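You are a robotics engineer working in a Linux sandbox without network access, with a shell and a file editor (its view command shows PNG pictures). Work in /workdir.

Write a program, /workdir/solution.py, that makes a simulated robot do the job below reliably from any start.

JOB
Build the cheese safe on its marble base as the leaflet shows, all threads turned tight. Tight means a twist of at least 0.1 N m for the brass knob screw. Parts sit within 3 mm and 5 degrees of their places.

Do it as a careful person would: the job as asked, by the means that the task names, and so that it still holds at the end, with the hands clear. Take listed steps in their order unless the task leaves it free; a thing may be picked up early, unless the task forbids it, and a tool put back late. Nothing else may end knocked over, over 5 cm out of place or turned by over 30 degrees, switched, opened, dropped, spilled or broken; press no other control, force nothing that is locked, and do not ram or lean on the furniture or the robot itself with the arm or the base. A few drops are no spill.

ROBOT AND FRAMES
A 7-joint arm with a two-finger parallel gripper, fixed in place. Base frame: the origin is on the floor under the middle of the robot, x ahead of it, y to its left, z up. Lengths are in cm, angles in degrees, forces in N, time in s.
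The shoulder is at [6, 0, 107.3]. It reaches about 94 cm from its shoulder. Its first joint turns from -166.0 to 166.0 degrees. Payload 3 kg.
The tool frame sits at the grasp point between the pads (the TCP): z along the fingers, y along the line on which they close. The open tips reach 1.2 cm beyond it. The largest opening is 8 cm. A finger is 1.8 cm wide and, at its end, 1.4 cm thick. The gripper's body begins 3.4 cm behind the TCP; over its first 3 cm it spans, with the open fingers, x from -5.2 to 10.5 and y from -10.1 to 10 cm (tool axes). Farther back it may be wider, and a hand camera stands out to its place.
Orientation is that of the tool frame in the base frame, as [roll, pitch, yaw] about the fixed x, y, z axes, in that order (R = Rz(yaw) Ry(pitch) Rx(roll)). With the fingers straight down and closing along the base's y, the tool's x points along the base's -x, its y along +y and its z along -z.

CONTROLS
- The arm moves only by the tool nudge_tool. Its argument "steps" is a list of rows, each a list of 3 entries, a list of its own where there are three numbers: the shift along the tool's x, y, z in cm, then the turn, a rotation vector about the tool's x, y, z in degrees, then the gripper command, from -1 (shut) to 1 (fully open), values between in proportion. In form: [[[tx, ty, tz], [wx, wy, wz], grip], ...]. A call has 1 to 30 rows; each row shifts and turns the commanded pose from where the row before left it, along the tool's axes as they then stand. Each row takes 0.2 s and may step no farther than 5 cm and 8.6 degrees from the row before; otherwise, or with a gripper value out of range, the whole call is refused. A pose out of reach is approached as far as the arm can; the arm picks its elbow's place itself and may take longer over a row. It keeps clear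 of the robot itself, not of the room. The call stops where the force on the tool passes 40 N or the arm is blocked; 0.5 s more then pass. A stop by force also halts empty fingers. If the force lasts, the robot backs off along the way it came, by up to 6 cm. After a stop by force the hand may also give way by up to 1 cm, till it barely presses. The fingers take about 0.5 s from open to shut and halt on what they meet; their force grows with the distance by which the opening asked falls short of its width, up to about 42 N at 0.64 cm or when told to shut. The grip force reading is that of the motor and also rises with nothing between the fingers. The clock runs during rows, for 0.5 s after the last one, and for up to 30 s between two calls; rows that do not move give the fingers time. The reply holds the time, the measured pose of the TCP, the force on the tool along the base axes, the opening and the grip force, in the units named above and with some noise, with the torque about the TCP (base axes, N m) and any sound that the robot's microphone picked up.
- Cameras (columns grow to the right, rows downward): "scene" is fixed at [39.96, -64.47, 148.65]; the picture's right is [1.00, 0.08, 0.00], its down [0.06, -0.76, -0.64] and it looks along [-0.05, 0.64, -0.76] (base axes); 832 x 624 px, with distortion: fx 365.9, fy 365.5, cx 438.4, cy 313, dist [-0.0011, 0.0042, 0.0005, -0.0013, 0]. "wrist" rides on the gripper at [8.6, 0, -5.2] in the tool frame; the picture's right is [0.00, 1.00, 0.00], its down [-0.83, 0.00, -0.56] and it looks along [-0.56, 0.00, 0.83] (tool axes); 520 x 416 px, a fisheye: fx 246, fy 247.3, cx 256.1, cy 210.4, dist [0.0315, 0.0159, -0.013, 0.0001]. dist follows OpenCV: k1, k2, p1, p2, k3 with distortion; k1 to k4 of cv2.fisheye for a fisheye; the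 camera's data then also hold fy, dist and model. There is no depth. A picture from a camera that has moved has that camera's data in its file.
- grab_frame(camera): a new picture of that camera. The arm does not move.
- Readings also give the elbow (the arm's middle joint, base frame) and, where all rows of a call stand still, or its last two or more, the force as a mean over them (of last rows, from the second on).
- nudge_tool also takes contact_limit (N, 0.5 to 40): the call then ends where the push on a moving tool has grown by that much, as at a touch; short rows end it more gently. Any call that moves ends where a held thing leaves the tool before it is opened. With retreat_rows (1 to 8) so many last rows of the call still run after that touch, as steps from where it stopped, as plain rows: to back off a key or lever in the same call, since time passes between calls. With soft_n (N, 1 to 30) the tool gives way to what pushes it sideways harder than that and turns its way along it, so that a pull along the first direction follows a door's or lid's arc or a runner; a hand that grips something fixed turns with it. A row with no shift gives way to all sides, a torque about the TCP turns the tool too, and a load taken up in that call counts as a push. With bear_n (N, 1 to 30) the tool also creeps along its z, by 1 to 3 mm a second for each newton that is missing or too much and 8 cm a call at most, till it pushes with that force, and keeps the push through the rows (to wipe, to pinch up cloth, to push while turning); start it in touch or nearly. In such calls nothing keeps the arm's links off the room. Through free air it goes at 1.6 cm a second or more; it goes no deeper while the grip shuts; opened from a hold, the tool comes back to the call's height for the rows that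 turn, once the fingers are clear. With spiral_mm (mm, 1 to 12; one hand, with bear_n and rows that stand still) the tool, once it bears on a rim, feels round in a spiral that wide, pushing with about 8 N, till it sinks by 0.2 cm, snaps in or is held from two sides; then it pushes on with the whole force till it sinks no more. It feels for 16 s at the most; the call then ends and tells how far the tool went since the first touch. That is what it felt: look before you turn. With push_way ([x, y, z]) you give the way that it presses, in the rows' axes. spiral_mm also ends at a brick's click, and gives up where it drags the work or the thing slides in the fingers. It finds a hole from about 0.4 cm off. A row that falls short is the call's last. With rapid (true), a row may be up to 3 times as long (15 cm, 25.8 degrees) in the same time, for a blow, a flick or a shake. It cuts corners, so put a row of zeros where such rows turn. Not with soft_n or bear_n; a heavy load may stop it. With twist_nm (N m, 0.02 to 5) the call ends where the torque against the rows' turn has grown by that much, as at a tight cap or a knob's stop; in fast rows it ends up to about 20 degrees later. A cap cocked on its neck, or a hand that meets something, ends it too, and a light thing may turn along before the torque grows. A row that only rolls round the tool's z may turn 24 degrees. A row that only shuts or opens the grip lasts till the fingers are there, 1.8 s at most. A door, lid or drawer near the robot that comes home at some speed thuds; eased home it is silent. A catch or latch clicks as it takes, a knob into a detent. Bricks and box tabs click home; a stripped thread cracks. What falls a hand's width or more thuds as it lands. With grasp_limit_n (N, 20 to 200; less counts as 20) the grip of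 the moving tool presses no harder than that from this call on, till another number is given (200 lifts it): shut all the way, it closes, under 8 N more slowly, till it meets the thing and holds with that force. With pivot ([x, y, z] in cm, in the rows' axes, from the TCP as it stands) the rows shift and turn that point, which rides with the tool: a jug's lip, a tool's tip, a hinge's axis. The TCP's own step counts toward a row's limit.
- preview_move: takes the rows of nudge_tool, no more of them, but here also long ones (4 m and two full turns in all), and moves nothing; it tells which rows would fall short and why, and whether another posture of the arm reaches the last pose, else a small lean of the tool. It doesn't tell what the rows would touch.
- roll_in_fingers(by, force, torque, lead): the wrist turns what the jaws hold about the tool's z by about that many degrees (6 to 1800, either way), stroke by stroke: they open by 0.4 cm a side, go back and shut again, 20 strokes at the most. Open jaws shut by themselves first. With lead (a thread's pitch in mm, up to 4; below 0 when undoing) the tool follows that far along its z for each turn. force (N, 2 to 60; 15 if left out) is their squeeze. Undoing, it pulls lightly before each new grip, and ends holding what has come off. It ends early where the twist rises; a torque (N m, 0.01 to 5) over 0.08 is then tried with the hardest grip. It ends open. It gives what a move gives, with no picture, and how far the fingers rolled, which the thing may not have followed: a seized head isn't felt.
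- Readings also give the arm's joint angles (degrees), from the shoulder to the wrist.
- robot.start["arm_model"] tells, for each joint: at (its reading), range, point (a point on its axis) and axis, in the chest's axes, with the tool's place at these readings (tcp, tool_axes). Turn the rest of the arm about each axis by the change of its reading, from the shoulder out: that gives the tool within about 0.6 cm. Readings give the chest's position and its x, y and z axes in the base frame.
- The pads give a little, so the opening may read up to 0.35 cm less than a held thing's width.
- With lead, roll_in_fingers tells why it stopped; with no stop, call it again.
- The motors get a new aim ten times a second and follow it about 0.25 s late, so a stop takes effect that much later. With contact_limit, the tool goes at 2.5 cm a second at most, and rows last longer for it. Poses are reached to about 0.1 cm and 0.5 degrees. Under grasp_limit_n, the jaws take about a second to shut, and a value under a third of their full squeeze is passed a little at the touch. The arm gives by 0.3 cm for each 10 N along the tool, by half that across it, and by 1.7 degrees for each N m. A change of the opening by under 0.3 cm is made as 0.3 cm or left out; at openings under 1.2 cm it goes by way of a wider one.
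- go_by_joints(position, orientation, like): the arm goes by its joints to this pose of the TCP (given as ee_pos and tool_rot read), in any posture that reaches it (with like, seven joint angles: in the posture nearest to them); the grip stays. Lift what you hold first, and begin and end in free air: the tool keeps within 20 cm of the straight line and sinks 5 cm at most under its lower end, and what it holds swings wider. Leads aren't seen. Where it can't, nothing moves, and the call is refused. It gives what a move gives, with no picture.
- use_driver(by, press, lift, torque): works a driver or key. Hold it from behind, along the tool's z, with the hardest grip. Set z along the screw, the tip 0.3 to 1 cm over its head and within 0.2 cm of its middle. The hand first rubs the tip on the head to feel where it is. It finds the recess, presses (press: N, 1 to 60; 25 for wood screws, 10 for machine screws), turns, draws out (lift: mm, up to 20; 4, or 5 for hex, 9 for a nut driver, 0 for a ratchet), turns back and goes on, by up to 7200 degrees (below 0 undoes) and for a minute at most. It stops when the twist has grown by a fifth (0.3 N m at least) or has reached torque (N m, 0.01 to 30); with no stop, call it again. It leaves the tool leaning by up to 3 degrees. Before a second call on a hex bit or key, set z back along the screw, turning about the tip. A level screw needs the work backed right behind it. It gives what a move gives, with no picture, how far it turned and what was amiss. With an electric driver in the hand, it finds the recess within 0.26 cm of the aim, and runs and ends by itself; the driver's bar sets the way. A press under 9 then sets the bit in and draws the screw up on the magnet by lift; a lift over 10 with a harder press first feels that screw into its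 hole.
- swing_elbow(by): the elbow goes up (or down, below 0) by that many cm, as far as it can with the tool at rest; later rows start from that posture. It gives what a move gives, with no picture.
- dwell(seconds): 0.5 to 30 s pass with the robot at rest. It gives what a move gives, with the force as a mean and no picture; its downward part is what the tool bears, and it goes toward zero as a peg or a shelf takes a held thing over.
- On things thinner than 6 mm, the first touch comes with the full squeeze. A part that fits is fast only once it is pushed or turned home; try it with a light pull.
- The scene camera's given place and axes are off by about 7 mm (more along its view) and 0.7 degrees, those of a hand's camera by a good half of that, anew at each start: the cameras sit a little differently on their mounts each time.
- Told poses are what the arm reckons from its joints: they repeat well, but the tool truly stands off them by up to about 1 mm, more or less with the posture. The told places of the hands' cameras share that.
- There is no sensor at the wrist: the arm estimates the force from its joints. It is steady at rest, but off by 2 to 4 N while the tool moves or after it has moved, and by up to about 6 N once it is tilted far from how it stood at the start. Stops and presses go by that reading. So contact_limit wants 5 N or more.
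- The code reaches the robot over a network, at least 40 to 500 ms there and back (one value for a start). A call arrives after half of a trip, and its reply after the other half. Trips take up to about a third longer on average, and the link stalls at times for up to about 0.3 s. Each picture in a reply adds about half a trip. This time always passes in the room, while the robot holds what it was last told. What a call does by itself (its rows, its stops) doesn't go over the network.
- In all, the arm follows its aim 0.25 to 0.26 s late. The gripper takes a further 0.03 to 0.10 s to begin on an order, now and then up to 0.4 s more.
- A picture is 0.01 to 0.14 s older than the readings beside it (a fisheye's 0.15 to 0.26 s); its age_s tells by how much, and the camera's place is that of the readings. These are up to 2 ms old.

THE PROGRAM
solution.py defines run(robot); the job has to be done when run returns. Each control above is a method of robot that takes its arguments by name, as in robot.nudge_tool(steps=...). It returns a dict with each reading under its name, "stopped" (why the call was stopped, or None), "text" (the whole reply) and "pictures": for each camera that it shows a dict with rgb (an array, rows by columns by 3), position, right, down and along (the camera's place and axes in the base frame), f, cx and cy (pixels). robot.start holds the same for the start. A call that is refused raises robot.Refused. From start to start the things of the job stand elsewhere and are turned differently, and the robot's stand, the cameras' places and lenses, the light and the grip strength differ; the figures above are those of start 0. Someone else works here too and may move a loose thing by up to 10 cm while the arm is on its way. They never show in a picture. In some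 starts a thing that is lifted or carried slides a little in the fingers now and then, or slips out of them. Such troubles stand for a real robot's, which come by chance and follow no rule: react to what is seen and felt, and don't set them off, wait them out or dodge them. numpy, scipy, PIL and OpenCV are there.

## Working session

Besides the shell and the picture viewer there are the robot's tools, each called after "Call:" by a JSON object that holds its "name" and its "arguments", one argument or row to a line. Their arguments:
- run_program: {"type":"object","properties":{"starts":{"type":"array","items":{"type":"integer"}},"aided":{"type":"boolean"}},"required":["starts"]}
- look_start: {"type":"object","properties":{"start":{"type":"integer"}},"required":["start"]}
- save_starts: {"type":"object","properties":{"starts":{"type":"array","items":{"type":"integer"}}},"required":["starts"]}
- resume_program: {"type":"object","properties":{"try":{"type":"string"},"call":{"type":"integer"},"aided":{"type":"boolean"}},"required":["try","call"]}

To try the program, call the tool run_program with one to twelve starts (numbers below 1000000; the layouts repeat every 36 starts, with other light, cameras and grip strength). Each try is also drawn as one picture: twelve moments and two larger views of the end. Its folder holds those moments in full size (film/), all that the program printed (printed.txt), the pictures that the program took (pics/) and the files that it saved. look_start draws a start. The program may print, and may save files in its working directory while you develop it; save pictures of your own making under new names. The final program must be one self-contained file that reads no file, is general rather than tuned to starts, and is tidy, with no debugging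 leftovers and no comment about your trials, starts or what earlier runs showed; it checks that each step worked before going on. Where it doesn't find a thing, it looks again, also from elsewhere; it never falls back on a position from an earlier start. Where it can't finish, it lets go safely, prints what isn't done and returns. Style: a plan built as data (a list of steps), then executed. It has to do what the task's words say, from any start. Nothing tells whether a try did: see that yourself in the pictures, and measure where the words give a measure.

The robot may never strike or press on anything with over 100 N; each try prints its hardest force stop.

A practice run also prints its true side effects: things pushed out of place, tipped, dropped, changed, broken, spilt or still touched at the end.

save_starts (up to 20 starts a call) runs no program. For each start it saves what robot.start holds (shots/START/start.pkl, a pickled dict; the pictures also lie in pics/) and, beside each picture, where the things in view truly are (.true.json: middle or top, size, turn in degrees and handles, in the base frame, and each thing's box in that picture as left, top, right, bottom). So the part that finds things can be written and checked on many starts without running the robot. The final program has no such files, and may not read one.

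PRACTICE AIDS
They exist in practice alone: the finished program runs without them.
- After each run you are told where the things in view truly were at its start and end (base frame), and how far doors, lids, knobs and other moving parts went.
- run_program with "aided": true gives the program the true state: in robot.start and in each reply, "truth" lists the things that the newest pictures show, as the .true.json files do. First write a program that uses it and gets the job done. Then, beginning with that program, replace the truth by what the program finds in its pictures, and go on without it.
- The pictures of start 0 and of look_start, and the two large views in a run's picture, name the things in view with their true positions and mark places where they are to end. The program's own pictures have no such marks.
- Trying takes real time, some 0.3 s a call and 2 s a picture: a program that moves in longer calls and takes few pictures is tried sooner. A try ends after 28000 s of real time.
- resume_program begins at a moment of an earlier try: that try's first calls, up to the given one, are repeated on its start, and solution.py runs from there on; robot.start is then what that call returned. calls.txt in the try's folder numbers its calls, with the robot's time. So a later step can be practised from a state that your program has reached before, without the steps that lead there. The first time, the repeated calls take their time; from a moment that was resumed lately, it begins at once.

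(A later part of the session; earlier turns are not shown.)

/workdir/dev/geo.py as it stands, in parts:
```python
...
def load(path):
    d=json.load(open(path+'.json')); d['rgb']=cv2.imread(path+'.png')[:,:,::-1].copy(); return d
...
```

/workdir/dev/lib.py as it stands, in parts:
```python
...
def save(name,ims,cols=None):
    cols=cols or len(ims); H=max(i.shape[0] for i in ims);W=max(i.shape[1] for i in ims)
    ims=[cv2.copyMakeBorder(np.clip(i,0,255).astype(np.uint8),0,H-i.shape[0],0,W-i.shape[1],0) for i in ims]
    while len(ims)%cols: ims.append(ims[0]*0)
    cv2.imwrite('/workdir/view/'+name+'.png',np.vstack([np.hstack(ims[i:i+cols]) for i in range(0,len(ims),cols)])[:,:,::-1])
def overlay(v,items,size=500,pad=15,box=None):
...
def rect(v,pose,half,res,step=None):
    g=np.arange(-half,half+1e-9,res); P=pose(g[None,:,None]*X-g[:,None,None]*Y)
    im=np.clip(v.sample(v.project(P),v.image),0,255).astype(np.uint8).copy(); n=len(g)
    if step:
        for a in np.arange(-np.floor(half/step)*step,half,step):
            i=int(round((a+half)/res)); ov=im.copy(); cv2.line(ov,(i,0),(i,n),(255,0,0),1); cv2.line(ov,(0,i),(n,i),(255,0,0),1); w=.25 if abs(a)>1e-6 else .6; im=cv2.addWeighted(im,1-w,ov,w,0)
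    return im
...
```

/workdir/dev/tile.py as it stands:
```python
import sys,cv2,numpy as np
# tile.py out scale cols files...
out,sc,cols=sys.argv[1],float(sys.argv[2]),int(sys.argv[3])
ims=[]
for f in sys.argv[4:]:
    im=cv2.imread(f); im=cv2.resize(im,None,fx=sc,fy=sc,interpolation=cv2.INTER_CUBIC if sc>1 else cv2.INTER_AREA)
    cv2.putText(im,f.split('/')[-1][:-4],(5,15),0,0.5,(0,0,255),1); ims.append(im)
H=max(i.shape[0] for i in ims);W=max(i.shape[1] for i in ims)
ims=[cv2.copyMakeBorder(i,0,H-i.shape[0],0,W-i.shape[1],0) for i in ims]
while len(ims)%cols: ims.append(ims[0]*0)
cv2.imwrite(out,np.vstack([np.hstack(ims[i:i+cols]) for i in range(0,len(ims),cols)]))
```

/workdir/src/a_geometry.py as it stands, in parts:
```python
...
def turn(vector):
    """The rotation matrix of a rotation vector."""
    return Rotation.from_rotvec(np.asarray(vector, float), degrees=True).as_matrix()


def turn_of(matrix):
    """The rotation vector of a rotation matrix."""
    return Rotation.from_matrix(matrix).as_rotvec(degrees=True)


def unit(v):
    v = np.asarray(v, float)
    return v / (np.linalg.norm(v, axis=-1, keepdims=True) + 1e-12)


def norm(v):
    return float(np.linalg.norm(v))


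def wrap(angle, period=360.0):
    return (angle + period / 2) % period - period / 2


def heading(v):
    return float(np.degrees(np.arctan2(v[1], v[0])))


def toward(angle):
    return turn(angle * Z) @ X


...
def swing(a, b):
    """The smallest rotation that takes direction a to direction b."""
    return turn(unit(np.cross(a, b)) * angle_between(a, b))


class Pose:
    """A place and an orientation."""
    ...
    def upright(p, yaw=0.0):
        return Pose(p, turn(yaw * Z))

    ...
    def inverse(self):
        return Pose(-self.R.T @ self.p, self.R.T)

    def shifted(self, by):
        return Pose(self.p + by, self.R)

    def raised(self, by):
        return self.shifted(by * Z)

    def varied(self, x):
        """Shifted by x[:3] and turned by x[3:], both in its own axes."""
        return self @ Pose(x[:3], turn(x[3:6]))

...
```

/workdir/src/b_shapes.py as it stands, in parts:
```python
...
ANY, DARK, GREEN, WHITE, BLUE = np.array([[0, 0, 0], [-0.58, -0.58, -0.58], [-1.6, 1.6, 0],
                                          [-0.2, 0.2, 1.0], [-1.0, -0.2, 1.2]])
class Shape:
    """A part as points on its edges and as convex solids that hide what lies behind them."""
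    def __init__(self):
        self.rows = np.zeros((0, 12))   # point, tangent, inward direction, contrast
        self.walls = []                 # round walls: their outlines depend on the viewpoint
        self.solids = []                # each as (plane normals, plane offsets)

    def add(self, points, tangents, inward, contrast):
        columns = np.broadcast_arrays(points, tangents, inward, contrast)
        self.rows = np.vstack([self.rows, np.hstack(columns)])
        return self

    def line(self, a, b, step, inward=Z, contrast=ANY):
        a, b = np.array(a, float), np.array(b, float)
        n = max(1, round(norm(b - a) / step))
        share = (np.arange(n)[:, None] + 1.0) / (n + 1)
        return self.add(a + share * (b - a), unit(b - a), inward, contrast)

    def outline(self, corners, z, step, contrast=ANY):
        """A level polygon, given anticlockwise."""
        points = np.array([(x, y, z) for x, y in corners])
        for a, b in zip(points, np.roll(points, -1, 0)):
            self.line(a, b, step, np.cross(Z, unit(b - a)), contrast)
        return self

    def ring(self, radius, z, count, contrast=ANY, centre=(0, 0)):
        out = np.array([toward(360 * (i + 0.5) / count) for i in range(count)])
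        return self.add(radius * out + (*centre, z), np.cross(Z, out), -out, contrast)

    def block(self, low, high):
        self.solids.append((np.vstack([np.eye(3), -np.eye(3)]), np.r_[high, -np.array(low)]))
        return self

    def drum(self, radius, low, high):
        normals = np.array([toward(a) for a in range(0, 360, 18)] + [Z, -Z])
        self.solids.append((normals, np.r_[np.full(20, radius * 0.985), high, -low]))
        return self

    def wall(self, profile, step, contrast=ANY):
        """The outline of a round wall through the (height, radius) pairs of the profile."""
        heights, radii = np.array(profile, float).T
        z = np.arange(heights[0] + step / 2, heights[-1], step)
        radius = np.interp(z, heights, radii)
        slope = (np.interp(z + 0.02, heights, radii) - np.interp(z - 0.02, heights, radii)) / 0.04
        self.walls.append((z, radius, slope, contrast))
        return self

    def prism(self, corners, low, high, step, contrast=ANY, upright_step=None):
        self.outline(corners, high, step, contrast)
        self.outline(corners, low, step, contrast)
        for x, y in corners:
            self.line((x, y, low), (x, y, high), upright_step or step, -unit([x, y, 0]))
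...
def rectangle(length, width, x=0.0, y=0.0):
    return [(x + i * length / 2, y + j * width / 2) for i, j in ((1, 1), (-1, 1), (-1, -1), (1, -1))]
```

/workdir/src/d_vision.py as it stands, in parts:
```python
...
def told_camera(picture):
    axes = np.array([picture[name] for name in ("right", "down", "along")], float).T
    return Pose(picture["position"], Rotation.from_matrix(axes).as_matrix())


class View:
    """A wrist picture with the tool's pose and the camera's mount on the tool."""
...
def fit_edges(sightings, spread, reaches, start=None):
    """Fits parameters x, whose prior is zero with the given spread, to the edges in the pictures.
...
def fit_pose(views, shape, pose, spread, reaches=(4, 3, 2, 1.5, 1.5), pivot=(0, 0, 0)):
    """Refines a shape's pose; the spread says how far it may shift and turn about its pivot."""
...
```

View /workdir/view/a.png

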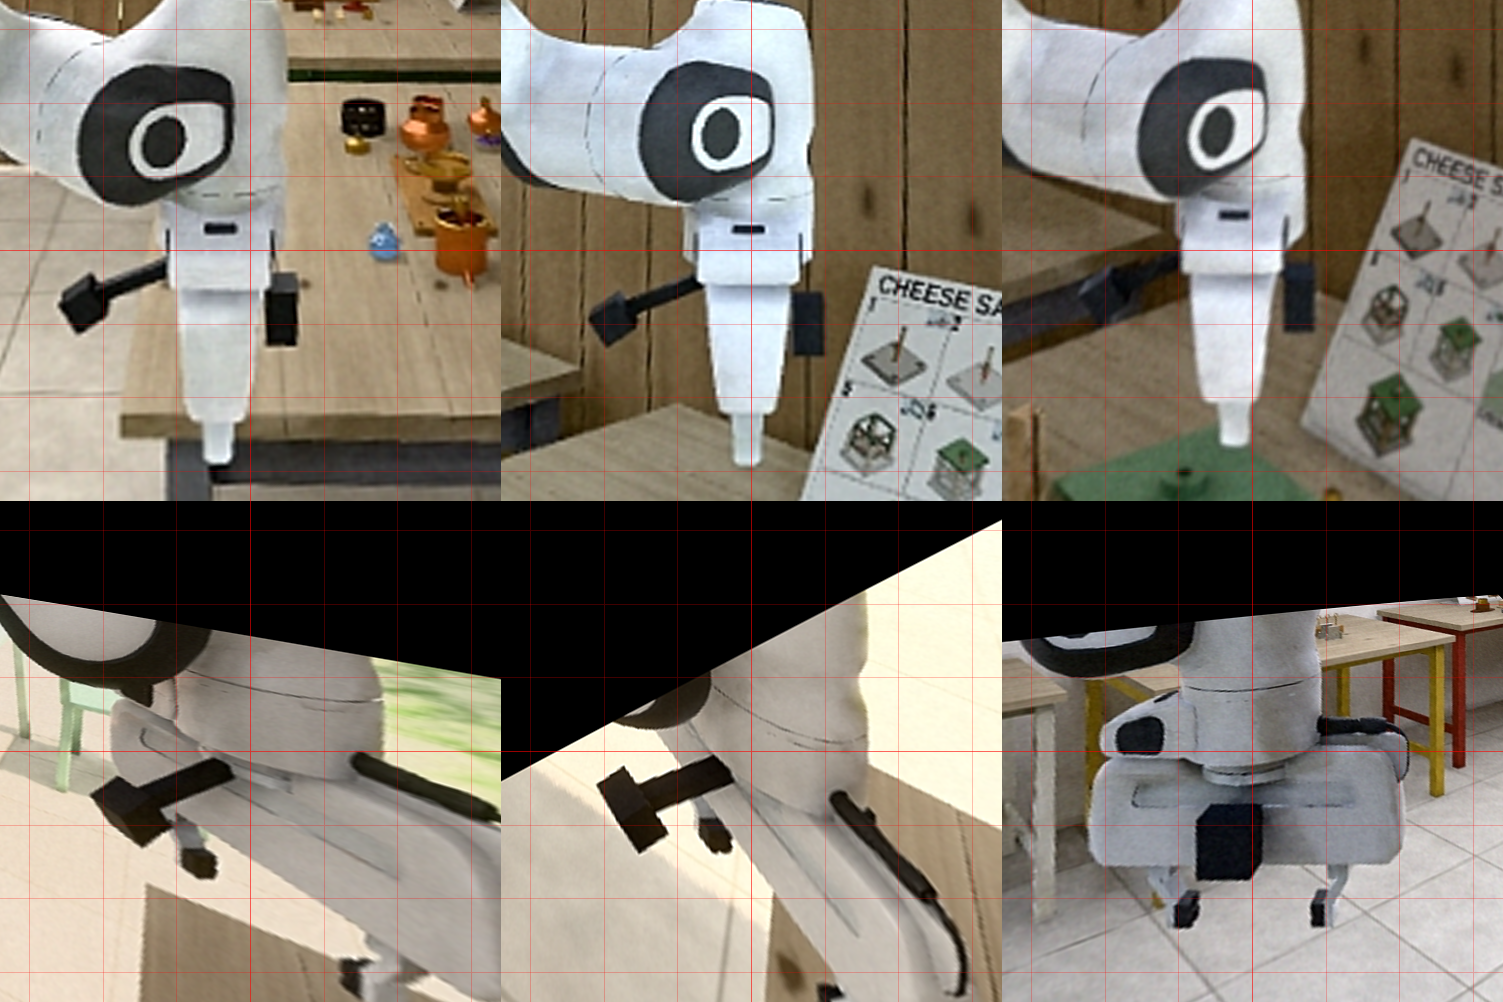

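```bash
cd /workdir
python3 - <<'E'
s=open('src/b_shapes.py').read()
s=s.replace('''        self.solids = []                # each as (plane normals, plane offsets)
''','''        self.solids = []                # each as (plane normals, plane offsets)
        self.cloud = np.zeros((0, 3))   # points all over its surface, for keeping clear of it
''')
s=s.replace('''np.r_[high, -np.array(low)]))
        return self
''','''np.r_[high, -np.array(low)]))
        ticks = [np.linspace(a, b, min(int((b - a) / 1.5) + 2, 14)) for a, b in zip(low, high)]
        grid = np.stack(np.meshgrid(*ticks), -1).reshape(-1, 3)
        self.cloud = np.vstack([self.cloud, grid[((grid == low) | (grid == high)).any(1)]])
        return self
''')
s=s.replace('''high, -low]))
        return self
''','''high, -low]))
        rim = radius * normals[:20:1 if radius > 2 else 2]
        self.cloud = np.vstack([self.cloud] + [rim + z * Z for z in np.linspace(
            low, high, int((high - low) / 1.5) + 2)])
        return self

    def include(self, other, pose):
        """Takes in another shape; its round walls count only where they share this one's axis."""
        rows = other.rows
        self.add(pose(rows[:, :3]), rows[:, 3:6] @ pose.R.T, rows[:, 6:9] @ pose.R.T, rows[:, 9:])
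        if norm(pose.p[:2]) < 0.2 and pose.lean < 3:
            self.walls += [(z + pose.p[2], *rest) for z, *rest in other.walls]
        self.solids += [(n @ pose.R.T, d + n @ pose.R.T @ pose.p) for n, d in other.solids]
        self.cloud = np.vstack([self.cloud, pose(other.cloud)])
        return self
''')
s=s.replace("out = np.array([toward(360 * (i + 0.5) / count) for i in range(count)])","angles = 2 * np.pi * (np.arange(count) + 0.5) / count\n        out = np.c_[np.cos(angles), np.sin(angles), np.zeros(count)]")
open('src/b_shapes.py','w').write(s)
E
cat > src/c_parts.py <<'E'

# ------------------------------------------------------------------------------------- parts
# Each part's frame has its origin at the middle of its foot.

SLAB, ROD_TOP, SOCKET, SOCKET_FLOOR = 2.2, 16.15, 7.0, 0.6
SLEEVE_HIGH, SHELF_HIGH, POST_HIGH, PANEL_HIGH = 4.2, 2.2, 12.0, 9.9
ROOF_PLATE, ROOF_HIGH, KNOB_HIGH, SCREW_HIGH, BLOCK_HIGH = 1.2, 2.8, 2.0, 1.7, 4.5
PANEL_LONG, BAR = 12.9, 1.4
CORNERS = rectangle(2 * SOCKET, 2 * SOCKET)


def base_shape():
    shape = Shape().outline(rectangle(18.38, 18.38), SLAB, 0.6, WHITE)
    for x, y in CORNERS:
        shape.outline(rectangle(2.26, 2.26, x, y), SLAB, 0.3, DARK)
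    shape.wall([(SLAB + 2, 0.67), (ROD_TOP - 0.3, 0.67)], 0.5)
    return shape.block((-9.2, -9.2, 0), (9.2, 9.2, SLAB)).drum(0.68, SLAB, ROD_TOP)


def sleeve_shape():
    shape = Shape().ring(0.74, SLEEVE_HIGH - 0.1, 24, DARK).ring(1.2, SLEEVE_HIGH, 24)
    shape.ring(1.2, 0, 24).wall([(0, 1.2), (SLEEVE_HIGH, 1.2)], 0.3)
    return shape.drum(1.2, 0, SLEEVE_HIGH - 0.1)


def shelf_shape():
    shape = Shape().ring(5.4, 0.6, 60).ring(1.4, SHELF_HIGH, 24).ring(0.73, SHELF_HIGH, 20, DARK)
    return shape.drum(5.4, 0, 0.6).drum(1.4, 0.6, SHELF_HIGH)


def post_shape():
    """Its grooves face along x and y."""
    a, g, d = 1.1, 0.36, 0.5
    section = [(a, a), (g, a), (g, d), (-g, d), (-g, a), (-a, a), (-a, -a), (a, -a),
               (a, -g), (d, -g), (d, g), (a, g)]
    shape = Shape().outline(section, POST_HIGH, 0.2).outline(section, 0, 0.25)
    for x, y in section:
        if max(abs(x), abs(y)) == a:
            shape.line((x, y, 0), (x, y, POST_HIGH), 0.7, -unit([x, y, 0]))
    for low, high in (((-a, -a), (d, d)), ((-a, -a), (a, -g)), ((-a, -a), (-g, a)), ((g, g), (a, a))):
        shape.block((*low, 0), (*high, POST_HIGH))
    return shape


def panel_shape():
    """It is long along x and thin along y."""
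    shape, a, t = Shape(), PANEL_LONG / 2, 0.3
    for y in (t, -t):
        for inset, sign in ((0, 1), (BAR, -1)):
            corners = np.array([(x, y, z + PANEL_HIGH / 2) for x, z in
                                rectangle(PANEL_LONG - 2 * inset, PANEL_HIGH - 2 * inset)])
            for p, q in zip(corners, np.roll(corners, -1, 0)):
                shape.line(p, q, 0.45, sign * np.cross(-Y, unit(q - p)))
    for x in (a, -a):
        for z in (0, PANEL_HIGH):
            shape.line((x, -t, z), (x, t, z), 0.2, -unit([x, 0, 0]))
    for (x0, z0), (x1, z1) in (((-a, 0), (a, BAR)), ((-a, PANEL_HIGH - BAR), (a, PANEL_HIGH)),
                               ((-a, 0), (BAR - a, PANEL_HIGH)), ((a - BAR, 0), (a, PANEL_HIGH))):
        shape.block((x0, -t, z0), (x1, t, z1))
    return shape


def roof_shape():
    shape = Shape().outline(rectangle(18, 18), ROOF_PLATE, 0.6)
    shape.ring(2.2, ROOF_HIGH, 32).ring(0.75, ROOF_HIGH, 24, DARK)
    return shape.block((-9, -9, 0), (9, 9, ROOF_PLATE)).drum(2.2, ROOF_PLATE, ROOF_HIGH)


def knob_shape():
    shape = Shape().ring(0.3, KNOB_HIGH, 16, DARK).ring(1.7, KNOB_HIGH - 0.3, 36, WHITE)
    shape.wall([(0, 1.7), (KNOB_HIGH - 0.3, 1.7)], 0.3, WHITE)
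    return shape.drum(1.7, 0, KNOB_HIGH - 0.3).drum(1.4, 0, KNOB_HIGH)


def screw_shape():
    shape = Shape().ring(0.5, SCREW_HIGH - 0.1, 20)
    return shape.drum(0.5, SCREW_HIGH - 0.4, SCREW_HIGH - 0.1)


def holder_shape(length, width, height):
    shape = Shape().outline(rectangle(length, width), height, 0.4)
    return shape.block((-length / 2, -width / 2, 0), (length / 2, width / 2, height))


def driver_shape():
    shape = Shape().wall([(4.5, 0.27), (10, 0.27)], 0.4)
    shape.wall([(10.6, 1.2), (12.4, 1.2), (14, 1.45), (17, 1.55), (19, 1.5), (20, 1.1)], 0.3)
    return shape.drum(0.27, 0, 10.2).drum(1.2, 10.2, 14).drum(1.45, 14, 20.5)


SHAPES = {"base": base_shape(), "sleeve": sleeve_shape(), "shelf": shelf_shape(),
          "post": post_shape(), "panel": panel_shape(), "roof": roof_shape(), "knob": knob_shape(),
          "screw": screw_shape(), "stand": holder_shape(11, 11, 2.2),
          "rack": holder_shape(15, 16, 2.6), "block": holder_shape(6, 11, BLOCK_HIGH),
          "driver": driver_shape()}

E
cat > src/f_arm.py <<'E'

# --------------------------------------------------------------------------------------- arm

SHOULDER = np.array([6.0, 0.0, 107.3])
ARM_SPAN, HAND_LONG, WRIST_OFFSET = 71.9, 20.7, 8.8
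DOWN = np.diag([-1.0, 1.0, -1.0])
OPEN = 8.0
HAND_BOXES = np.array([[(-2.7, -10.4, -10), (2.7, 10.4, -3.4)],      # palm
                       [(-5.3, -2.6, -9), (11.0, 2.6, -3.5)],        # camera and its counterpart
                       [(-5.2, -10.6, -26), (5.2, 10.6, -9.5)]])     # flange and wrist


class Trouble(Exception):
    """A step did not go as planned."""


def azimuth(p):
    return heading(p - SHOULDER)


def radius(p):
    return norm((p - SHOULDER)[:2])


def pointing(yaw, tilt=0.0):
    """Fingers down with the camera behind the given heading, then tipped toward that heading."""
    return turn(yaw * Z) @ DOWN @ turn(-tilt * Y)


def hand_yaw(R):
    return heading(-(swing(R[:, 2], -Z) @ R)[:, 0])


def wrist_of(tool):
    """Where the wrist joint sits for a pose of the tool."""
    along = tool.R[:, 2]
    back = tool.p - HAND_LONG * along
    out = back - SHOULDER
    return back - WRIST_OFFSET * unit(out - along * (out @ along))


def spare_reach(tool):
    return ARM_SPAN - norm(wrist_of(tool) - SHOULDER)


def wrist_roll(tool):
    """The hand's heading relative to the arm, unwrapped about the middle of the last joint's range."""
    return wrap(hand_yaw(tool.R) - azimuth(tool.p) - 45) + 45


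def spare_roll(tool):
    return 164 - abs(wrist_roll(tool) - 45)


def within_reach(tool, spare=1.2):
    """The pose, drawn toward the robot as far as the arm's length asks."""
    for _ in range(3):
        lack = max(0.0, spare - spare_reach(tool))
        tool = tool.shifted(-lack * toward(azimuth(tool.p)))
    return tool


def clearance(tool, opening, cloud):
    """How far the hand and the forearm stay from the points."""
    cloud = cloud[np.abs(cloud[:, :2] - tool.p[:2]).max(1) < 40]
    if not len(cloud):
        return 40.0
    local, inner = tool.inverse()(cloud), opening / 2
    fingers = [[(-half, a, low), (half, b, high)]
               for half, thick, low, high in ((0.9, 1.4, -1.2, 1.2), (1.1, 2.7, -3.4, -1.2))
               for a, b in ((inner, inner + thick), (-inner - thick, -inner))]
    least = 40.0
    for low, high in np.concatenate([HAND_BOXES, fingers]):
        beyond = np.maximum(low - local, local - high)
        gaps = np.linalg.norm(np.maximum(beyond, 0), axis=1) + np.minimum(beyond.max(1), 0)
        least = min(least, gaps.min())
    wrist = wrist_of(tool)
    to_elbow = unit(SHOULDER + 22 * Z - wrist)
    share = np.clip((cloud - wrist) @ to_elbow, 0, 25)
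    return min(least, np.linalg.norm(cloud - wrist - share[:, None] * to_elbow, axis=1).min() - 9)


def eased(length, pace, first, last):
    """Shares of a way, in steps that grow from first to pace and shrink again to last."""
    rising, falling = [], []
    while sum(rising) + sum(falling) < length or not falling:
        up, down = min(pace, first * 1.8 ** len(rising)), min(pace, last * 1.8 ** len(falling))
        if down <= up or not falling:
            falling.append(down)
        else:
            rising.append(up)
    steps = np.array(rising + falling[::-1])
    return np.cumsum(steps) / steps.sum()


def straight(start, end, pace=3.5, first=0.7, last=0.3, spin=None):
    """Poses along a straight way; spin is the change of heading where it isn't the short way round."""
    tip = turn_of(swing(start.R[:, 2], end.R[:, 2]))
    if spin is None:
        spin = wrap(hand_yaw(end.R) - hand_yaw(start.R))
    length = max(norm(end.p - start.p), (abs(spin) + norm(tip)) * pace / 7.5)
    poses = []
    for share in eased(length, pace, min(first, pace), min(last, pace)):
        along = turn(share * tip) @ start.R[:, 2]
        R = swing(-Z, along) @ pointing(hand_yaw(start.R) + share * spin)
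        poses.append(Pose(start.p + share * (end.p - start.p), R))
    return poses


class Arm:
    """The robot's controls in terms of poses."""

    def __init__(self, robot):
        self.robot = robot
        self.note(robot.start)
        self.opening = OPEN
        self.told_mount = self.mount = self.tool.inverse() @ told_camera(robot.start["pictures"]["wrist"])

    def note(self, reply, aim=None):
        """Takes over a reply. The aim is the commanded pose; in free air it is the measured one."""
        self.reply = reply
        self.tool = Pose(reply["ee_pos"],
                         Rotation.from_euler("xyz", reply["tool_rot"], degrees=True).as_matrix())
        self.width, self.stopped = reply["width"], reply["stopped"]
        self.force = np.array(reply.get("mean force", reply["wrist_force"]), float)
        self.aim = self.tool if aim is None or self.stopped else aim
        trace(self)

    def follow(self, path, rest=2, pressing=False, **options):
        """Goes through the poses and then rests; tells whether it got to the end."""
        poses = [self.aim] + list(path)
        poses += [poses[-1]] * rest
        for i in range(0, len(poses) - 1, 30):
            steps = [a.inverse() @ b for a, b in zip(poses[i:], poses[i + 1:i + 31])]
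            rows = [[s.p.tolist(), turn_of(s.R).tolist(), self.opening / 4 - 1] for s in steps]
            self.note(self.robot.nudge_tool(steps=rows, **options), poses[-1] if pressing else None)
            if self.stopped:
                return False
        return True

    def move(self, goal, pace=3.0):
        """A straight move that expects to meet nothing."""
        if not self.follow(straight(self.aim, goal, pace)):
            raise Trouble(f"the arm was stopped ({self.stopped})")

    def feel(self, goal, limit=6.0, pace=0.2):
        """A slow straight move that ends at a touch; tells whether it got to the goal."""
        return self.follow(straight(self.aim, goal, pace), contact_limit=limit)

    def travel(self, goal, height):
        """Up to the height, across and down to the goal."""
        start = self.aim
        over_start, over_goal = (within_reach(pose.raised(max(0.0, height - pose.p[2])))
                                 for pose in (start, goal))
        turned = wrap(wrist_roll(start) + self.reply["joint angles"][6]) - self.reply["joint angles"][6]
        spin = wrist_roll(goal) + azimuth(goal.p) - turned - azimuth(start.p)
        path = straight(start, over_start, last=1.5) if over_start.gap(start)[0] > 0.1 else []
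        path += straight(over_start, over_goal, 4.0, spin=spin)
        path += straight(over_goal, goal, first=1.5) if over_goal.gap(goal)[0] > 0.1 else []
        if not self.follow(path):
            raise Trouble(f"the arm was stopped ({self.stopped})")
        distance, angle = self.tool.gap(goal)
        if distance > 0.08 or angle > 0.3:
            self.align(goal)

    def align(self, goal, hop=0.35):
        """Settles exactly on a nearby pose, by way of a hop since the arm ignores tiny steps."""
        above = goal.raised(hop)
        if not self.follow(straight(self.aim, above, 2.0) + [above, goal], rest=3):
            raise Trouble(f"the arm was stopped ({self.stopped})")

    def grip(self, opening):
        self.opening = float(np.clip(opening, 0, OPEN))
        self.follow([], rest=3, pressing=True)

    def picture(self):
        picture = self.robot.grab_frame(camera="wrist")["pictures"]["wrist"]
        tool = Pose(self.tool.p, told_camera(picture).R @ self.told_mount.R.T)
        if self.aim is self.tool:
            self.aim = tool
        self.tool = tool
        return View(picture, tool, self.width, self.mount)

E
cat > dev/build.py <<'E'
import glob,sys
s=''.join(open(f).read() for f in sorted(glob.glob('/workdir/src/*.py')))
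if len(sys.argv)>1: s+=open(sys.argv[1]).read()
open('/workdir/solution.py','w').write(s)
E
cat > dev/x1.py <<'E'
import pickle,os
np.set_printoptions(suppress=True,precision=2,linewidth=170)
def trace(a):
    o=a.reply; print('  .',o['clock'],o['ee_pos'],o['tool_rot'],a.force,o['width'],o['grasp_force'],o['stopped'] or '',*[l for l in o['text'].split('\n') if l.split(':')[0] not in ('clock','ee_pos','tool_rot','wrist_force','torque','width','grasp_force','joint angles','elbow','chest position','chest axes','mean force') and not l.startswith('joints allow')])
NAMES={'marble base':'base','beech spacer sleeve':'sleeve','round cheese shelf':'shelf','grooved post':'post','gauze panel':'panel','green safe roof':'roof','white china knob':'knob','brass knob screw':'screw','post holder':'stand','panel holder':'rack','screwdriver holder':'block','cross screwdriver':'driver'}
VIEWS=[]
def run(robot):
    arm=Arm(robot); state={}
    def truth(kind):
        T=robot.grab_frame(camera='wrist')['truth']
        return [Pose.upright([*t['centre'][:2],t['foot_top_z'][0]],t['yaw']) for t in T if NAMES.get(t['name'])==kind]
    def look(tag):
        v=arm.picture(); VIEWS.append((tag,v.image.astype(np.uint8),v.tool.p,v.tool.R,arm.width,arm.mount.p,arm.mount.R)); pickle.dump(VIEWS,open('views.pkl','wb')); print('view',len(VIEWS)-1,tag); return v
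    arm.travel(Pose([55,0,106],pointing(0)),104)
    base=truth('base')[0]
    views=[]
    for yaw,tilt,back,z in ((-80,0,0,98),(0,-25,-6,98),(90,0,0,98),(170,0,0,98),(0,20,12,100)):
        arm.travel(Pose(base.p*(1,1,0)+z*Z-back*toward(yaw),pointing(yaw,tilt)),98); views.append(look('cal'))
    base=truth('base')[0]
    f=fit_edges([(v,SHAPES['base'],lambda x,v=v:(base.varied([*x[6:9],0,0,x[9]]),v.tool@arm.told_mount.varied(x))) for v in views],[.5]*3+[.7]*3+[1,1,.3,2],(8,8,6,4,3,2,1.5,1.5))
    print('cal',f.x,f.quality); arm.mount=arm.told_mount.varied(f.x); base=base.varied([*f.x[6:9],0,0,f.x[9]]); dz=base.p[2]-74
    pickle.dump((arm.mount.p,arm.mount.R,base.p,base.R),open('cal.pkl','wb'))
    def seen(kind,pose,yaw,high):
        arm.travel(Pose(pose.p+(high+4.5)*Z,pointing(yaw)),98)
        v=look(kind); f=fit_pose([v],SHAPES[kind],pose,(1,1,.05,0,0,3 if kind in('post','panel','roof') else 0)); print(kind,f.pose.p,f.pose.yaw,f.quality); return f.pose
    for kind,high,dia in (('sleeve',4.2,2.4),('shelf',2.2,2.8)):
        yaw=0 if kind=='sleeve' else 90
        pose=seen(kind,truth(kind)[0].raised(dz),yaw,high)
        arm.grip(dia+1.6); g=Pose(pose.p+(high-.1)*Z,pointing(yaw)); arm.move(g); arm.grip(0)
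        hold=arm.tool.inverse()@pose
        arm.move(g.raised(3)); v=look('held')
        f=fit_pose([v],SHAPES[kind],v.tool@hold,(.3,.3,.05,.5,.5,0)); print('hold',hold.p,(v.tool.inverse()@f.pose).p,f.quality)
        hold=v.tool.inverse()@f.pose
        tgt=Pose.upright(base.p+ROD_TOP*Z,pose.yaw)@hold.inverse()
        arm.travel(tgt.raised(1),102); v=look('over')
        arm.align(tgt.raised(.5))
        arm.feel(Pose(tgt.p*(1,1,0)+(base.p[2]+ROD_TOP-3.0)*Z,tgt.R))
        look('down'); arm.grip(dia+1); arm.move(arm.tool.raised(8)); look('done')
    arm.travel(Pose([55,10,106],pointing(0)),104)
    posts=[p.raised(dz) for p in truth('post')]
    for k,(cx,cy) in enumerate(CORNERS):
        place=base@Pose.upright([cx,cy,SLAB],heading([-cx,-cy])-45)
        best=None
        for j in range(4):
            hold=Pose([0,0,POST_HIGH-1.5],pointing(90*j)).inverse()
            c=min(spare_roll(posts[k]@hold.inverse()),spare_roll(place@hold.inverse()))
            if best is None or c>best[0]: best=(c,hold)
        hold=best[1]
        pose=seen('post',posts[k],hand_yaw((posts[k]@hold.inverse()).R),11)
        arm.grip(3.6); g=pose@hold.inverse(); arm.move(g); arm.grip(0); hold=arm.tool.inverse()@pose
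        arm.move(arm.tool.raised(3),1.0)
        arm.travel((place@hold.inverse()).raised(.6),104); v=look('post over')
        f=fit_pose([v],SHAPES['post'],v.tool@hold,(.2,.2,.03,1,1,1),pivot=(0,0,10.5)); print('post',f.x,f.quality)
        v.blockers=[(SHAPES['post'],f.pose)]
        b=fit_pose([v],SHAPES['base'],base,(.3,.3,.05,0,0,.5)); print('base',b.x,b.quality)
        place=b.pose@Pose.upright([cx,cy,SLAB],heading([-cx,-cy])-45); hold=v.tool.inverse()@f.pose
        goal=place@hold.inverse(); arm.align(goal.raised(.3)); print('goal',goal.p)
        arm.feel(goal.raised(-2.2),8); look('post in'); arm.grip(3.6); arm.move(arm.tool.raised(6)); look('post done')
E
python3 dev/build.py dev/x1.py; python3 -c "import solution"
```

```text
(no output)
```

Call:
{"name": "run_program", "arguments": {
  "starts": [0],
  "aided": true
}}

```text
start 0: the program ran to its end; ended at 268 s after 126 calls; force stops 0; side effects: none; picture: runs/008_start0/film.png
truly, at the start (base frame, cm): marble base middle [62.0, -5.5, 82.1], turned -95.0 degrees; beech spacer sleeve middle [49.3, -22.2, 76.1], turned 12.0 degrees; round cheese shelf middle [57.6, 13.0, 75.1], turned -101.0 degrees; grooved post middle [50.9, 30.3, 80.8], turned -84.0 degrees; grooved post middle [51.6, 24.3, 80.8], turned -84.0 degrees; grooved post middle [57.5, 25.0, 80.8], turned -84.0 degrees; grooved post middle [56.8, 30.9, 80.8], turned -84.0 degrees; gauze panel middle [62.0, -25.8, 79.7], turned -90.0 degrees; gauze panel middle [66.0, -25.7, 79.7], turned -90.0 degrees; gauze panel middle [70.0, -25.7, 79.7], turned -90.0 degrees; gauze panel middle [74.0, -25.7, 79.7], turned -90.0 degrees; green safe roof middle [75.4, 20.2, 75.4], turned 2.0 degrees; white china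 knob middle [82.7, -12.4, 75.0], turned 5.0 degrees; brass knob screw middle [63.7, -38.8, 78.0], turned -125.0 degrees; post holder middle [54.2, 27.6, 75.1], turned -84.0 degrees
truly, at the end (base frame, cm): marble base middle [62.0, -5.5, 82.1], turned -95.0 degrees; round cheese shelf middle [62.0, -5.4, 81.5], turned -101.0 degrees; grooved post middle [68.4, -13.1, 80.8], turned 85.0 degrees; grooved post middle [69.6, 0.9, 80.8], turned 176.0 degrees; grooved post middle [56.1, 7.3, 76.5], turned 85.0 degrees; grooved post middle [54.4, -11.9, 80.8], turned -5.0 degrees; gauze panel middle [62.0, -25.8, 79.7], turned -90.0 degrees; gauze panel middle [66.0, -25.7, 79.7], turned -90.0 degrees; gauze panel middle [70.0, -25.7, 79.7], turned -90.0 degrees; gauze panel middle [74.0, -25.7, 79.7], turned -90.0 degrees; green safe roof middle [75.4, 20.2, 75.4], turned 2.0 degrees; white china knob middle [82.7, -12.4, 75.0], turned 5.0 degrees; brass knob screw middle [63.7, -38.8, 78.0], turned -125.0 degrees; panel holder middle [68.0, -25.7, 75.3], turned -90.0 degrees; cross screwdriver middle [68.5, -42.1, 84.8], turned 141.0 degrees; screwdriver holder middle [66.2, -40.6, 76.2], turned -125.0 degrees
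7 41.5 
  . 227.1 [55.63, 2.18, 87.25] [179.8, -0.2, -95.1] [-1.12  0.25 -0.02] 2.17 42.2 
view 24 post over
post [-0.05 -0.09 -0.    0.02 -0.23  0.29] 0.8796992481203008
base [ 0.02 -0.02 -0.02  0.    0.    0.08] 0.5928571428571429
  . 229.2 [55.61, 2.01, 86.95] [179.4, -0.8, -95.0] [-0.01  1.16 -0.68] 2.17 42.2 
goal [55.62  2.03 86.63]
  . 230.6 [55.62, 2.0, 86.62] [179.4, -0.8, -95.1] [-0.3  1.4 -0.4] 2.17 42.0 stopped in row 4: the force on the tool changed by as much as was asked; the commanded pose now lies on the row's line, as far along as the tool got stopped in row 4: the force on the tool changed by as much as was asked; the commanded pose now lies on the row's line, as far along as the tool got
view 25 post in
  . 232.1 [55.62, 1.99, 86.62] [179.3, -0.3, -95.1] [ 0.24  0.59 -0.34] 3.58 0.1 
  . 234.6 [55.61, 1.96, 92.59] [179.4, 0.2, -95.0] [ 0.31  0.12 -1.15] 3.58 0.0 
view 26 post done
  . 241.0 [56.81, 30.91, 90.2] [-179.9, -0.1, -173.8] [-0.48  1.59  0.8 ] 3.58 0.1 
view 27 post
post [56.84 30.97 74.75] -83.70299287764152 0.8173076923076923
  . 242.5 [56.81, 30.91, 90.21] [-179.9, -0.1, -173.8] [-0.51  1.61  0.86] 3.58 0.0 
  . 244.8 [56.81, 30.99, 85.22] [-179.9, -0.1, -173.8] [-0.39  0.69 -0.22] 3.58 0.1 
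  . 246.3 [56.81, 30.99, 85.22] [-179.9, 0.0, -174.3] [-0.6   0.87 -0.29] 2.17 42.6 
  . 248.3 [56.82, 30.92, 88.24] [-179.9, 0.0, -174.3] [-0.64  1.13 -1.45] 2.17 41.5 
  . 254.9 [54.18, -11.82, 88.94] [-179.7, 0.1, -96.0] [ 0.7  0.7 -1.1] 2.17 41.9 
  . 256.6 [54.18, -11.83, 87.21] [-179.8, 0.1, -96.0] [0.82 1.49 0.49] 2.16 41.4 
  . 258.6 [54.45, -11.88, 87.27] [-179.8, 0.1, -95.5] [ 1.    0.95 -0.15] 2.16 42.4 
view 28 post over
post [-0.05  0.01 -0.02 -0.03 -0.03 -0.14] 0.9263157894736842
base [ 0.01  0.   -0.02  0.    0.    0.04] 0.47928994082840237
  . 260.7 [54.45, -11.81, 86.92] [-179.7, -0.4, -95.0] [ 0.59  0.71 -0.66] 2.16 41.8 
goal [ 54.45 -11.89  86.63]
  . 263.8 [54.44, -11.91, 85.22] [180.0, 0.0, -95.3] [ 0.4  1.6 -0.1] 2.16 41.9 stopped in row 12: the force on the tool changed by as much as was asked; the commanded pose now lies on the row's line, as far along as the tool got stopped in row 12: the force on the tool changed by as much as was asked; the commanded pose now lies on the row's line, as far along as the tool got
view 29 post in
  . 265.5 [54.44, -11.91, 85.22] [180.0, 0.0, -95.3] [ 0.06  1.49 -0.34] 3.56 0.0 
  . 268.0 [54.41, -11.89, 91.24] [180.0, 0.0, -95.3] [ 0.09  1.6  -1.26] 3.56 0.0 
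view 30 post done
```

```bash
cd /workdir; sed -e 's/stopped in row \([0-9]*\): the force on the tool changed.*/STOP\1/' runs/008_start0/printed.txt | cut -c1-150 | sed -n '18,150p'
```

```text
  . 44.0 [49.29, -22.22, 82.66] [180.0, 0.1, 179.8] [-0.4   0.98  0.34] 8.0 0.0 
view 5 sleeve
sleeve [ 49.34 -22.22  73.96] 12.0 0.9213483146067416
  . 45.6 [49.29, -22.22, 82.67] [180.0, 0.1, 179.8] [-0.43  0.98  0.37] 4.0 0.0 
  . 47.9 [49.32, -22.29, 78.09] [-180.0, 0.0, -179.7] [-0.18  1.36  0.13] 4.0 0.1 
  . 49.3 [49.32, -22.29, 78.08] [-180.0, 0.0, -179.7] [-0.18  1.34  0.16] 2.27 41.5 
  . 51.4 [49.37, -22.12, 81.01] [-179.9, -0.2, 180.0] [-0.1   0.77 -0.87] 2.27 42.4 
view 6 held
hold [-0.02  0.07  4.12] [-0.04 -0.02  4.11] 0.9230769230769231
  . 58.0 [62.02, -5.49, 95.24] [179.7, 0.1, -179.7] [-0.34  0.99 -0.78] 2.27 42.4 
view 7 over
  . 60.0 [61.95, -5.51, 94.75] [179.7, 0.2, -179.7] [-0.11  0.41 -0.06] 2.27 42.5 
  . 66.6 [61.97, -5.44, 88.66] [179.7, 0.1, -179.7] [ 0.6  1.6 -0.5] 2.27 41.9 
  . 69.5 [61.99, -5.48, 86.97] [179.7, 0.1, -179.7] [-0.74  0.42 -0.93] 2.27 42.0 
view 8 down
  . 71.2 [61.99, -5.47, 86.87] [179.7, 0.1, -179.7] [-0.32  0.23 -0.74] 3.37 0.0 
  . 73.8 [61.9, -5.41, 94.77] [179.7, 0.1, -179.7] [ 0.68  0.24 -0.73] 3.37 0.1 
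view 9 done
  . 80.9 [57.76, 12.93, 80.63] [180.0, -0.1, -90.4] [0.  0.9 1. ] 3.37 0.0 
  . 81.9 [57.76, 12.91, 80.64] [180.0, -0.1, -90.4] [-0.31  0.79  1.06] 3.37 0.2 
  . 83.9 [57.57, 13.04, 80.67] [180.0, -0.1, -89.9] [-0.3   0.73  0.33] 3.37 0.0 
view 10 shelf
shelf [57.56 12.97 73.96] -101.0 0.9902912621359223
  . 85.6 [57.57, 13.05, 80.67] [180.0, -0.1, -89.9] [-0.34  0.76  0.32] 4.37 0.2 
  . 87.8 [57.58, 12.97, 76.06] [180.0, -0.1, -89.9] [0.5  1.42 0.29] 4.37 0.1 
  . 89.3 [57.58, 12.97, 76.05] [180.0, -0.1, -89.9] [0.46 1.38 0.34] 2.67 42.0 
  . 91.3 [57.52, 12.97, 79.01] [180.0, -0.1, -89.9] [ 0.77  0.46 -1.01] 2.67 42.1 
view 11 held
hold [-0.01  0.02  2.09] [-0.01  0.02  2.07] 0.9090909090909091
  . 98.2 [61.98, -5.47, 93.16] [-179.9, -0.1, -90.3] [-0.21  1.97 -0.93] 2.67 41.9 
  . 100.3 [62.03, -5.46, 93.2] [-179.9, -0.1, -89.8] [-0.73  0.74 -1.02] 2.67 41.7 
view 12 over
  . 102.3 [62.01, -5.42, 92.63] [-179.9, -0.6, -89.8] [ 0.49  0.69 -1.05] 2.67 41.6 
  . 109.0 [62.01, -5.42, 87.07] [-179.9, -0.1, -89.8] [ 0.54  1.01 -0.78] 2.67 42.4 
view 13 down
  . 110.7 [62.01, -5.42, 87.08] [-179.9, -0.1, -89.8] [ 0.54  1.   -0.46] 3.76 0.0 
  . 113.3 [62.03, -5.42, 95.05] [-179.9, -0.1, -89.8] [ 0.6   1.78 -1.08] 3.76 0.1 
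view 14 done
  . 119.4 [54.95, 10.08, 105.96] [-179.7, 0.2, -179.9] [-0.09  0.11 -0.29] 3.76 0.1 
  . 121.4 [55.06, 9.96, 106.05] [179.9, -0.3, -179.9] [-0.45  0.74 -0.42] 3.76 0.0 
  . 128.3 [51.03, 30.23, 98.06] [179.9, 0.1, 5.0] [-0.4  0.1 -0.7] 3.76 0.1 
  . 130.8 [51.01, 30.27, 90.34] [-180.0, 0.1, 5.7] [0.28 0.83 0.06] 3.76 0.1 
  . 132.7 [50.9, 30.37, 90.24] [-180.0, 0.1, 5.7] [ 0.54  0.62 -0.47] 3.76 0.0 
view 15 post
post [50.82 30.27 74.72] -83.29717914537865 0.7163120567375887
  . 134.1 [50.9, 30.37, 90.24] [-180.0, 0.1, 5.7] [ 0.49  0.57 -0.41] 3.76 0.0 
  . 136.4 [50.84, 30.21, 85.21] [179.9, -0.3, 6.7] [ 0.39  1.51 -0.46] 3.76 0.1 
  . 137.8 [50.84, 30.21, 85.22] [179.9, -0.3, 6.7] [ 0.37  1.52 -0.38] 2.16 41.7 
  . 139.9 [50.81, 30.25, 88.2] [179.9, -0.3, 6.7] [ 0.03  0.99 -0.47] 2.16 42.0 
  . 146.6 [64.63, -3.48, 103.9] [179.8, 0.2, -142.5] [ 0.2  0.6 -1. ] 2.16 42.7 
  . 151.2 [68.53, -12.97, 87.18] [179.6, -0.3, 175.1] [-0.27  0.28  0.2 ] 2.16 41.9 
  . 153.2 [68.38, -12.94, 87.26] [-179.9, -0.2, 175.1] [-0.71  0.24 -0.72] 2.16 41.8 
view 16 post over
post [ 0.08 -0.06 -0.    0.49  0.34 -0.26] 0.9166666666666666
base [-0.03  0.02 -0.01  0.    0.    0.01] 0.6923076923076923
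  . 155.3 [68.28, -13.07, 86.91] [179.6, 0.0, 175.4] [-0.43  0.76 -0.79] 2.16 42.0 
goal [ 68.32 -13.02  86.64]
  . 158.7 [68.37, -13.04, 85.21] [179.6, 0.1, 175.4] [ 0.2  1.6 -0.4] 2.16 42.1 STOP13
view 17 post in
  . 160.3 [68.37, -13.04, 85.2] [179.6, 0.1, 175.4] [ 0.02  1.69 -1.19] 3.56 0.1 
  . 162.8 [68.3, -13.03, 91.17] [179.6, 0.1, 175.4] [-0.63 -0.24 -1.48] 3.56 0.0 
view 18 post done
  . 169.7 [51.75, 24.36, 90.27] [-179.9, -0.1, -84.2] [0.3 1.  0.1] 3.56 0.0 
  . 170.9 [51.74, 24.36, 90.29] [-179.8, -0.1, -84.2] [0.22 1.03 0.  ] 3.56 0.2 
  . 173.0 [51.57, 24.32, 90.21] [-179.8, -0.1, -84.2] [-0.76  0.52 -0.47] 3.56 0.1 
view 19 post
post [51.51 24.32 74.74] -83.41261861747712 0.6666666666666666
  . 174.5 [51.58, 24.32, 90.21] [-179.8, -0.1, -84.2] [-0.82  0.53 -0.46] 3.56 0.0 
  . 176.7 [51.52, 24.33, 85.22] [179.7, 0.4, -83.2] [ 1.29  0.9  -0.12] 3.56 0.1 
  . 178.2 [51.52, 24.33, 85.23] [179.6, 0.4, -83.2] [ 1.2   0.89 -0.05] 2.17 41.7 
  . 180.2 [51.48, 24.31, 88.26] [179.7, 0.4, -83.2] [ 0.73  1.21 -1.05] 2.17 41.8 
  . 186.9 [69.57, 0.97, 96.86] [179.8, 0.6, 175.2] [ 1.1  1.3 -0.3] 2.17 42.0 
  . 189.1 [69.58, 0.86, 87.32] [179.8, 0.5, 175.2] [-0.16  1.65  0.39] 2.17 42.1 
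  . 191.0 [69.58, 0.99, 87.24] [179.8, 0.5, 175.2] [-0.1   0.81 -0.66] 2.17 41.4 
view 20 post over
post [-0.09 -0.   -0.01 -0.24 -0.41 -0.21] 0.8796992481203008
base [-0.04 -0.01 -0.01  0.    0.    0.  ] 0.5362318840579711
  . 193.1 [69.47, 0.87, 86.95] [179.8, 0.5, 175.2] [ 0.71  1.27 -0.48] 2.17 41.6 
goal [69.49  0.95 86.64]
  . 196.3 [69.55, 0.98, 85.23] [179.9, 0.6, 175.7] [0.2 1.3 1. ] 2.17 41.4 STOP13
view 21 post in
  . 198.0 [69.55, 0.98, 85.23] [179.9, 0.6, 175.7] [ 0.13  1.55 -0.14] 3.58 0.2 
  . 200.4 [69.44, 0.98, 91.24] [179.9, 0.6, 175.7] [ 0.25  0.38 -1.18] 3.58 0.0 
view 22 post done
  . 207.3 [57.58, 24.98, 90.16] [-179.7, 0.2, -84.1] [0.3 0.  0.5] 3.58 0.1 
  . 208.4 [57.58, 24.98, 90.18] [-179.7, 0.2, -84.1] [ 0.24 -0.08  0.45] 3.58 0.1 
  . 210.4 [57.53, 24.99, 90.29] [-179.7, 0.2, -84.1] [ 0.12  1.2  -0.62] 3.58 0.0 
view 23 post
post [57.52 25.02 74.74] -84.51234379168058 0.795774647887324
  . 211.9 [57.53, 24.99, 90.29] [-179.7, 0.2, -84.1] [ 0.1   1.22 -0.63] 3.58 0.0 
  . 214.1 [57.46, 25.0, 85.23] [179.7, -0.4, -84.5] [ 1.14  1.02 -0.16] 3.58 0.1 
  . 215.6 [57.46, 25.0, 85.23] [179.7, -0.4, -84.5] [ 1.12  1.1  -0.13] 2.17 41.9 
  . 217.6 [57.53, 25.03, 88.2] [179.7, -0.4, -84.5] [-0.44  1.32 -0.66] 2.17 41.8 
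  . 224.3 [55.48, 2.01, 87.17] [179.8, -0.2, -95.1] [0.  1.4 0.3] 2.17 41.8 
  . 225.1 [55.49, 2.02, 87.18] [179.8, -0.2, -95.1] [-0.01  1.56  0.37] 2.17 41.5 
  . 227.1 [55.63, 2.18, 87.25] [179.8, -0.2, -95.1] [-1.12  0.25 -0.02] 2.17 42.2 
view 24 post over
post [-0.05 -0.09 -0.    0.02 -0.23  0.29] 0.8796992481203008
base [ 0.02 -0.02 -0.02  0.    0.    0.08] 0.5928571428571429
  . 229.2 [55.61, 2.01, 86.95] [179.4, -0.8, -95.0] [-0.01  1.16 -0.68] 2.17 42.2 
goal [55.62  2.03 86.63]
  . 230.6 [55.62, 2.0, 86.62] [179.4, -0.8, -95.1] [-0.3  1.4 -0.4] 2.17 42.0 STOP4
view 25 post in
  . 232.1 [55.62, 1.99, 86.62] [179.3, -0.3, -95.1] [ 0.24  0.59 -0.34] 3.58 0.1 
  . 234.6 [55.61, 1.96, 92.59] [179.4, 0.2, -95.0] [ 0.31  0.12 -1.15] 3.58 0.0 
view 26 post done
  . 241.0 [56.81, 30.91, 90.2] [-179.9, -0.1, -173.8] [-0.48  1.59  0.8 ] 3.58 0.1 
view 27 post
post [56.84 30.97 74.75] -83.70299287764152 0.8173076923076923
  . 242.5 [56.81, 30.91, 90.21] [-179.9, -0.1, -173.8] [-0.51  1.61  0.86] 3.58 0.0 
  . 244.8 [56.81, 30.99, 85.22] [-179.9, -0.1, -173.8] [-0.39  0.69 -0.22] 3.58 0.1 
  . 246.3 [56.81, 30.99, 85.22] [-179.9, 0.0, -174.3] [-0.6   0.87 -0.29] 2.17 42.6 
  . 248.3 [56.82, 30.92, 88.24] [-179.9, 0.0, -174.3] [-0.64  1.13 -1.45] 2.17 41.5 
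  . 254.9 [54.18, -11.82, 88.94] [-179.7, 0.1, -96.0] [ 0.7  0.7 -1.1] 2.17 41.9 
  . 256.6 [54.18, -11.83, 87.21] [-179.8, 0.1, -96.0] [0.82 1.49 0.49] 2.16 41.4 
  . 258.6 [54.45, -11.88, 87.27] [-179.8, 0.1, -95.5] [ 1.    0.95 -0.15] 2.16 42.4 
view 28 post over
post [-0.05  0.01 -0.02 -0.03 -0.03 -0.14] 0.9263157894736842
base [ 0.01  0.   -0.02  0.    0.    0.04] 0.47928994082840237
  . 260.7 [54.45, -11.81, 86.92] [-179.7, -0.4, -95.0] [ 0.59  0.71 -0.66] 2.16 41.8 
goal [ 54.45 -11.89  86.63]
  . 263.8 [54.44, -11.91, 85.22] [180.0, 0.0, -95.3] [ 0.4  1.6 -0.1] 2.16 41.9 STOP12
view 29 post in
  . 265.5 [54.44, -11.91, 85.22] [180.0, 0.0, -95.3] [ 0.06  1.49 -0.34] 3.56 0.0 
  . 268.0 [54.41, -11.89, 91.24] [180.0, 0.0, -95.3] [ 0.09  1.6  -1.26] 3.56 0.0 
view 30 post done
```

```bash
cd /workdir; cat >> dev/lib.py <<'E'
def views_of(run):
    out=[]; p=pickle.load(open('/workdir/shots/0/start.pkl','rb'))['pictures']['wrist']
    for tag,im,tp,tR,w,mp,mR in pickle.load(open(glob.glob(f'/workdir/runs/{run}*/views.pkl')[0],'rb')):
        v=View(dict(p,rgb=im),Pose(tp,tR),w,Pose(mp,mR)); v.tag=tag; out.append(v)
    return out
def label(im,t):
    im=np.clip(im,0,255).astype(np.uint8).copy(); cv2.putText(im,str(t),(4,14),0,.5,(255,0,0),1,cv2.LINE_AA); return im
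E
cd dev; python3 -c "
from lib import *
V=views_of('008')
save('a',[label(V[i].image,f'{i} {V[i].tag}') for i in (7,9,12,14,16,17,24,25,30)],3)"
```

```text
(no output)
```

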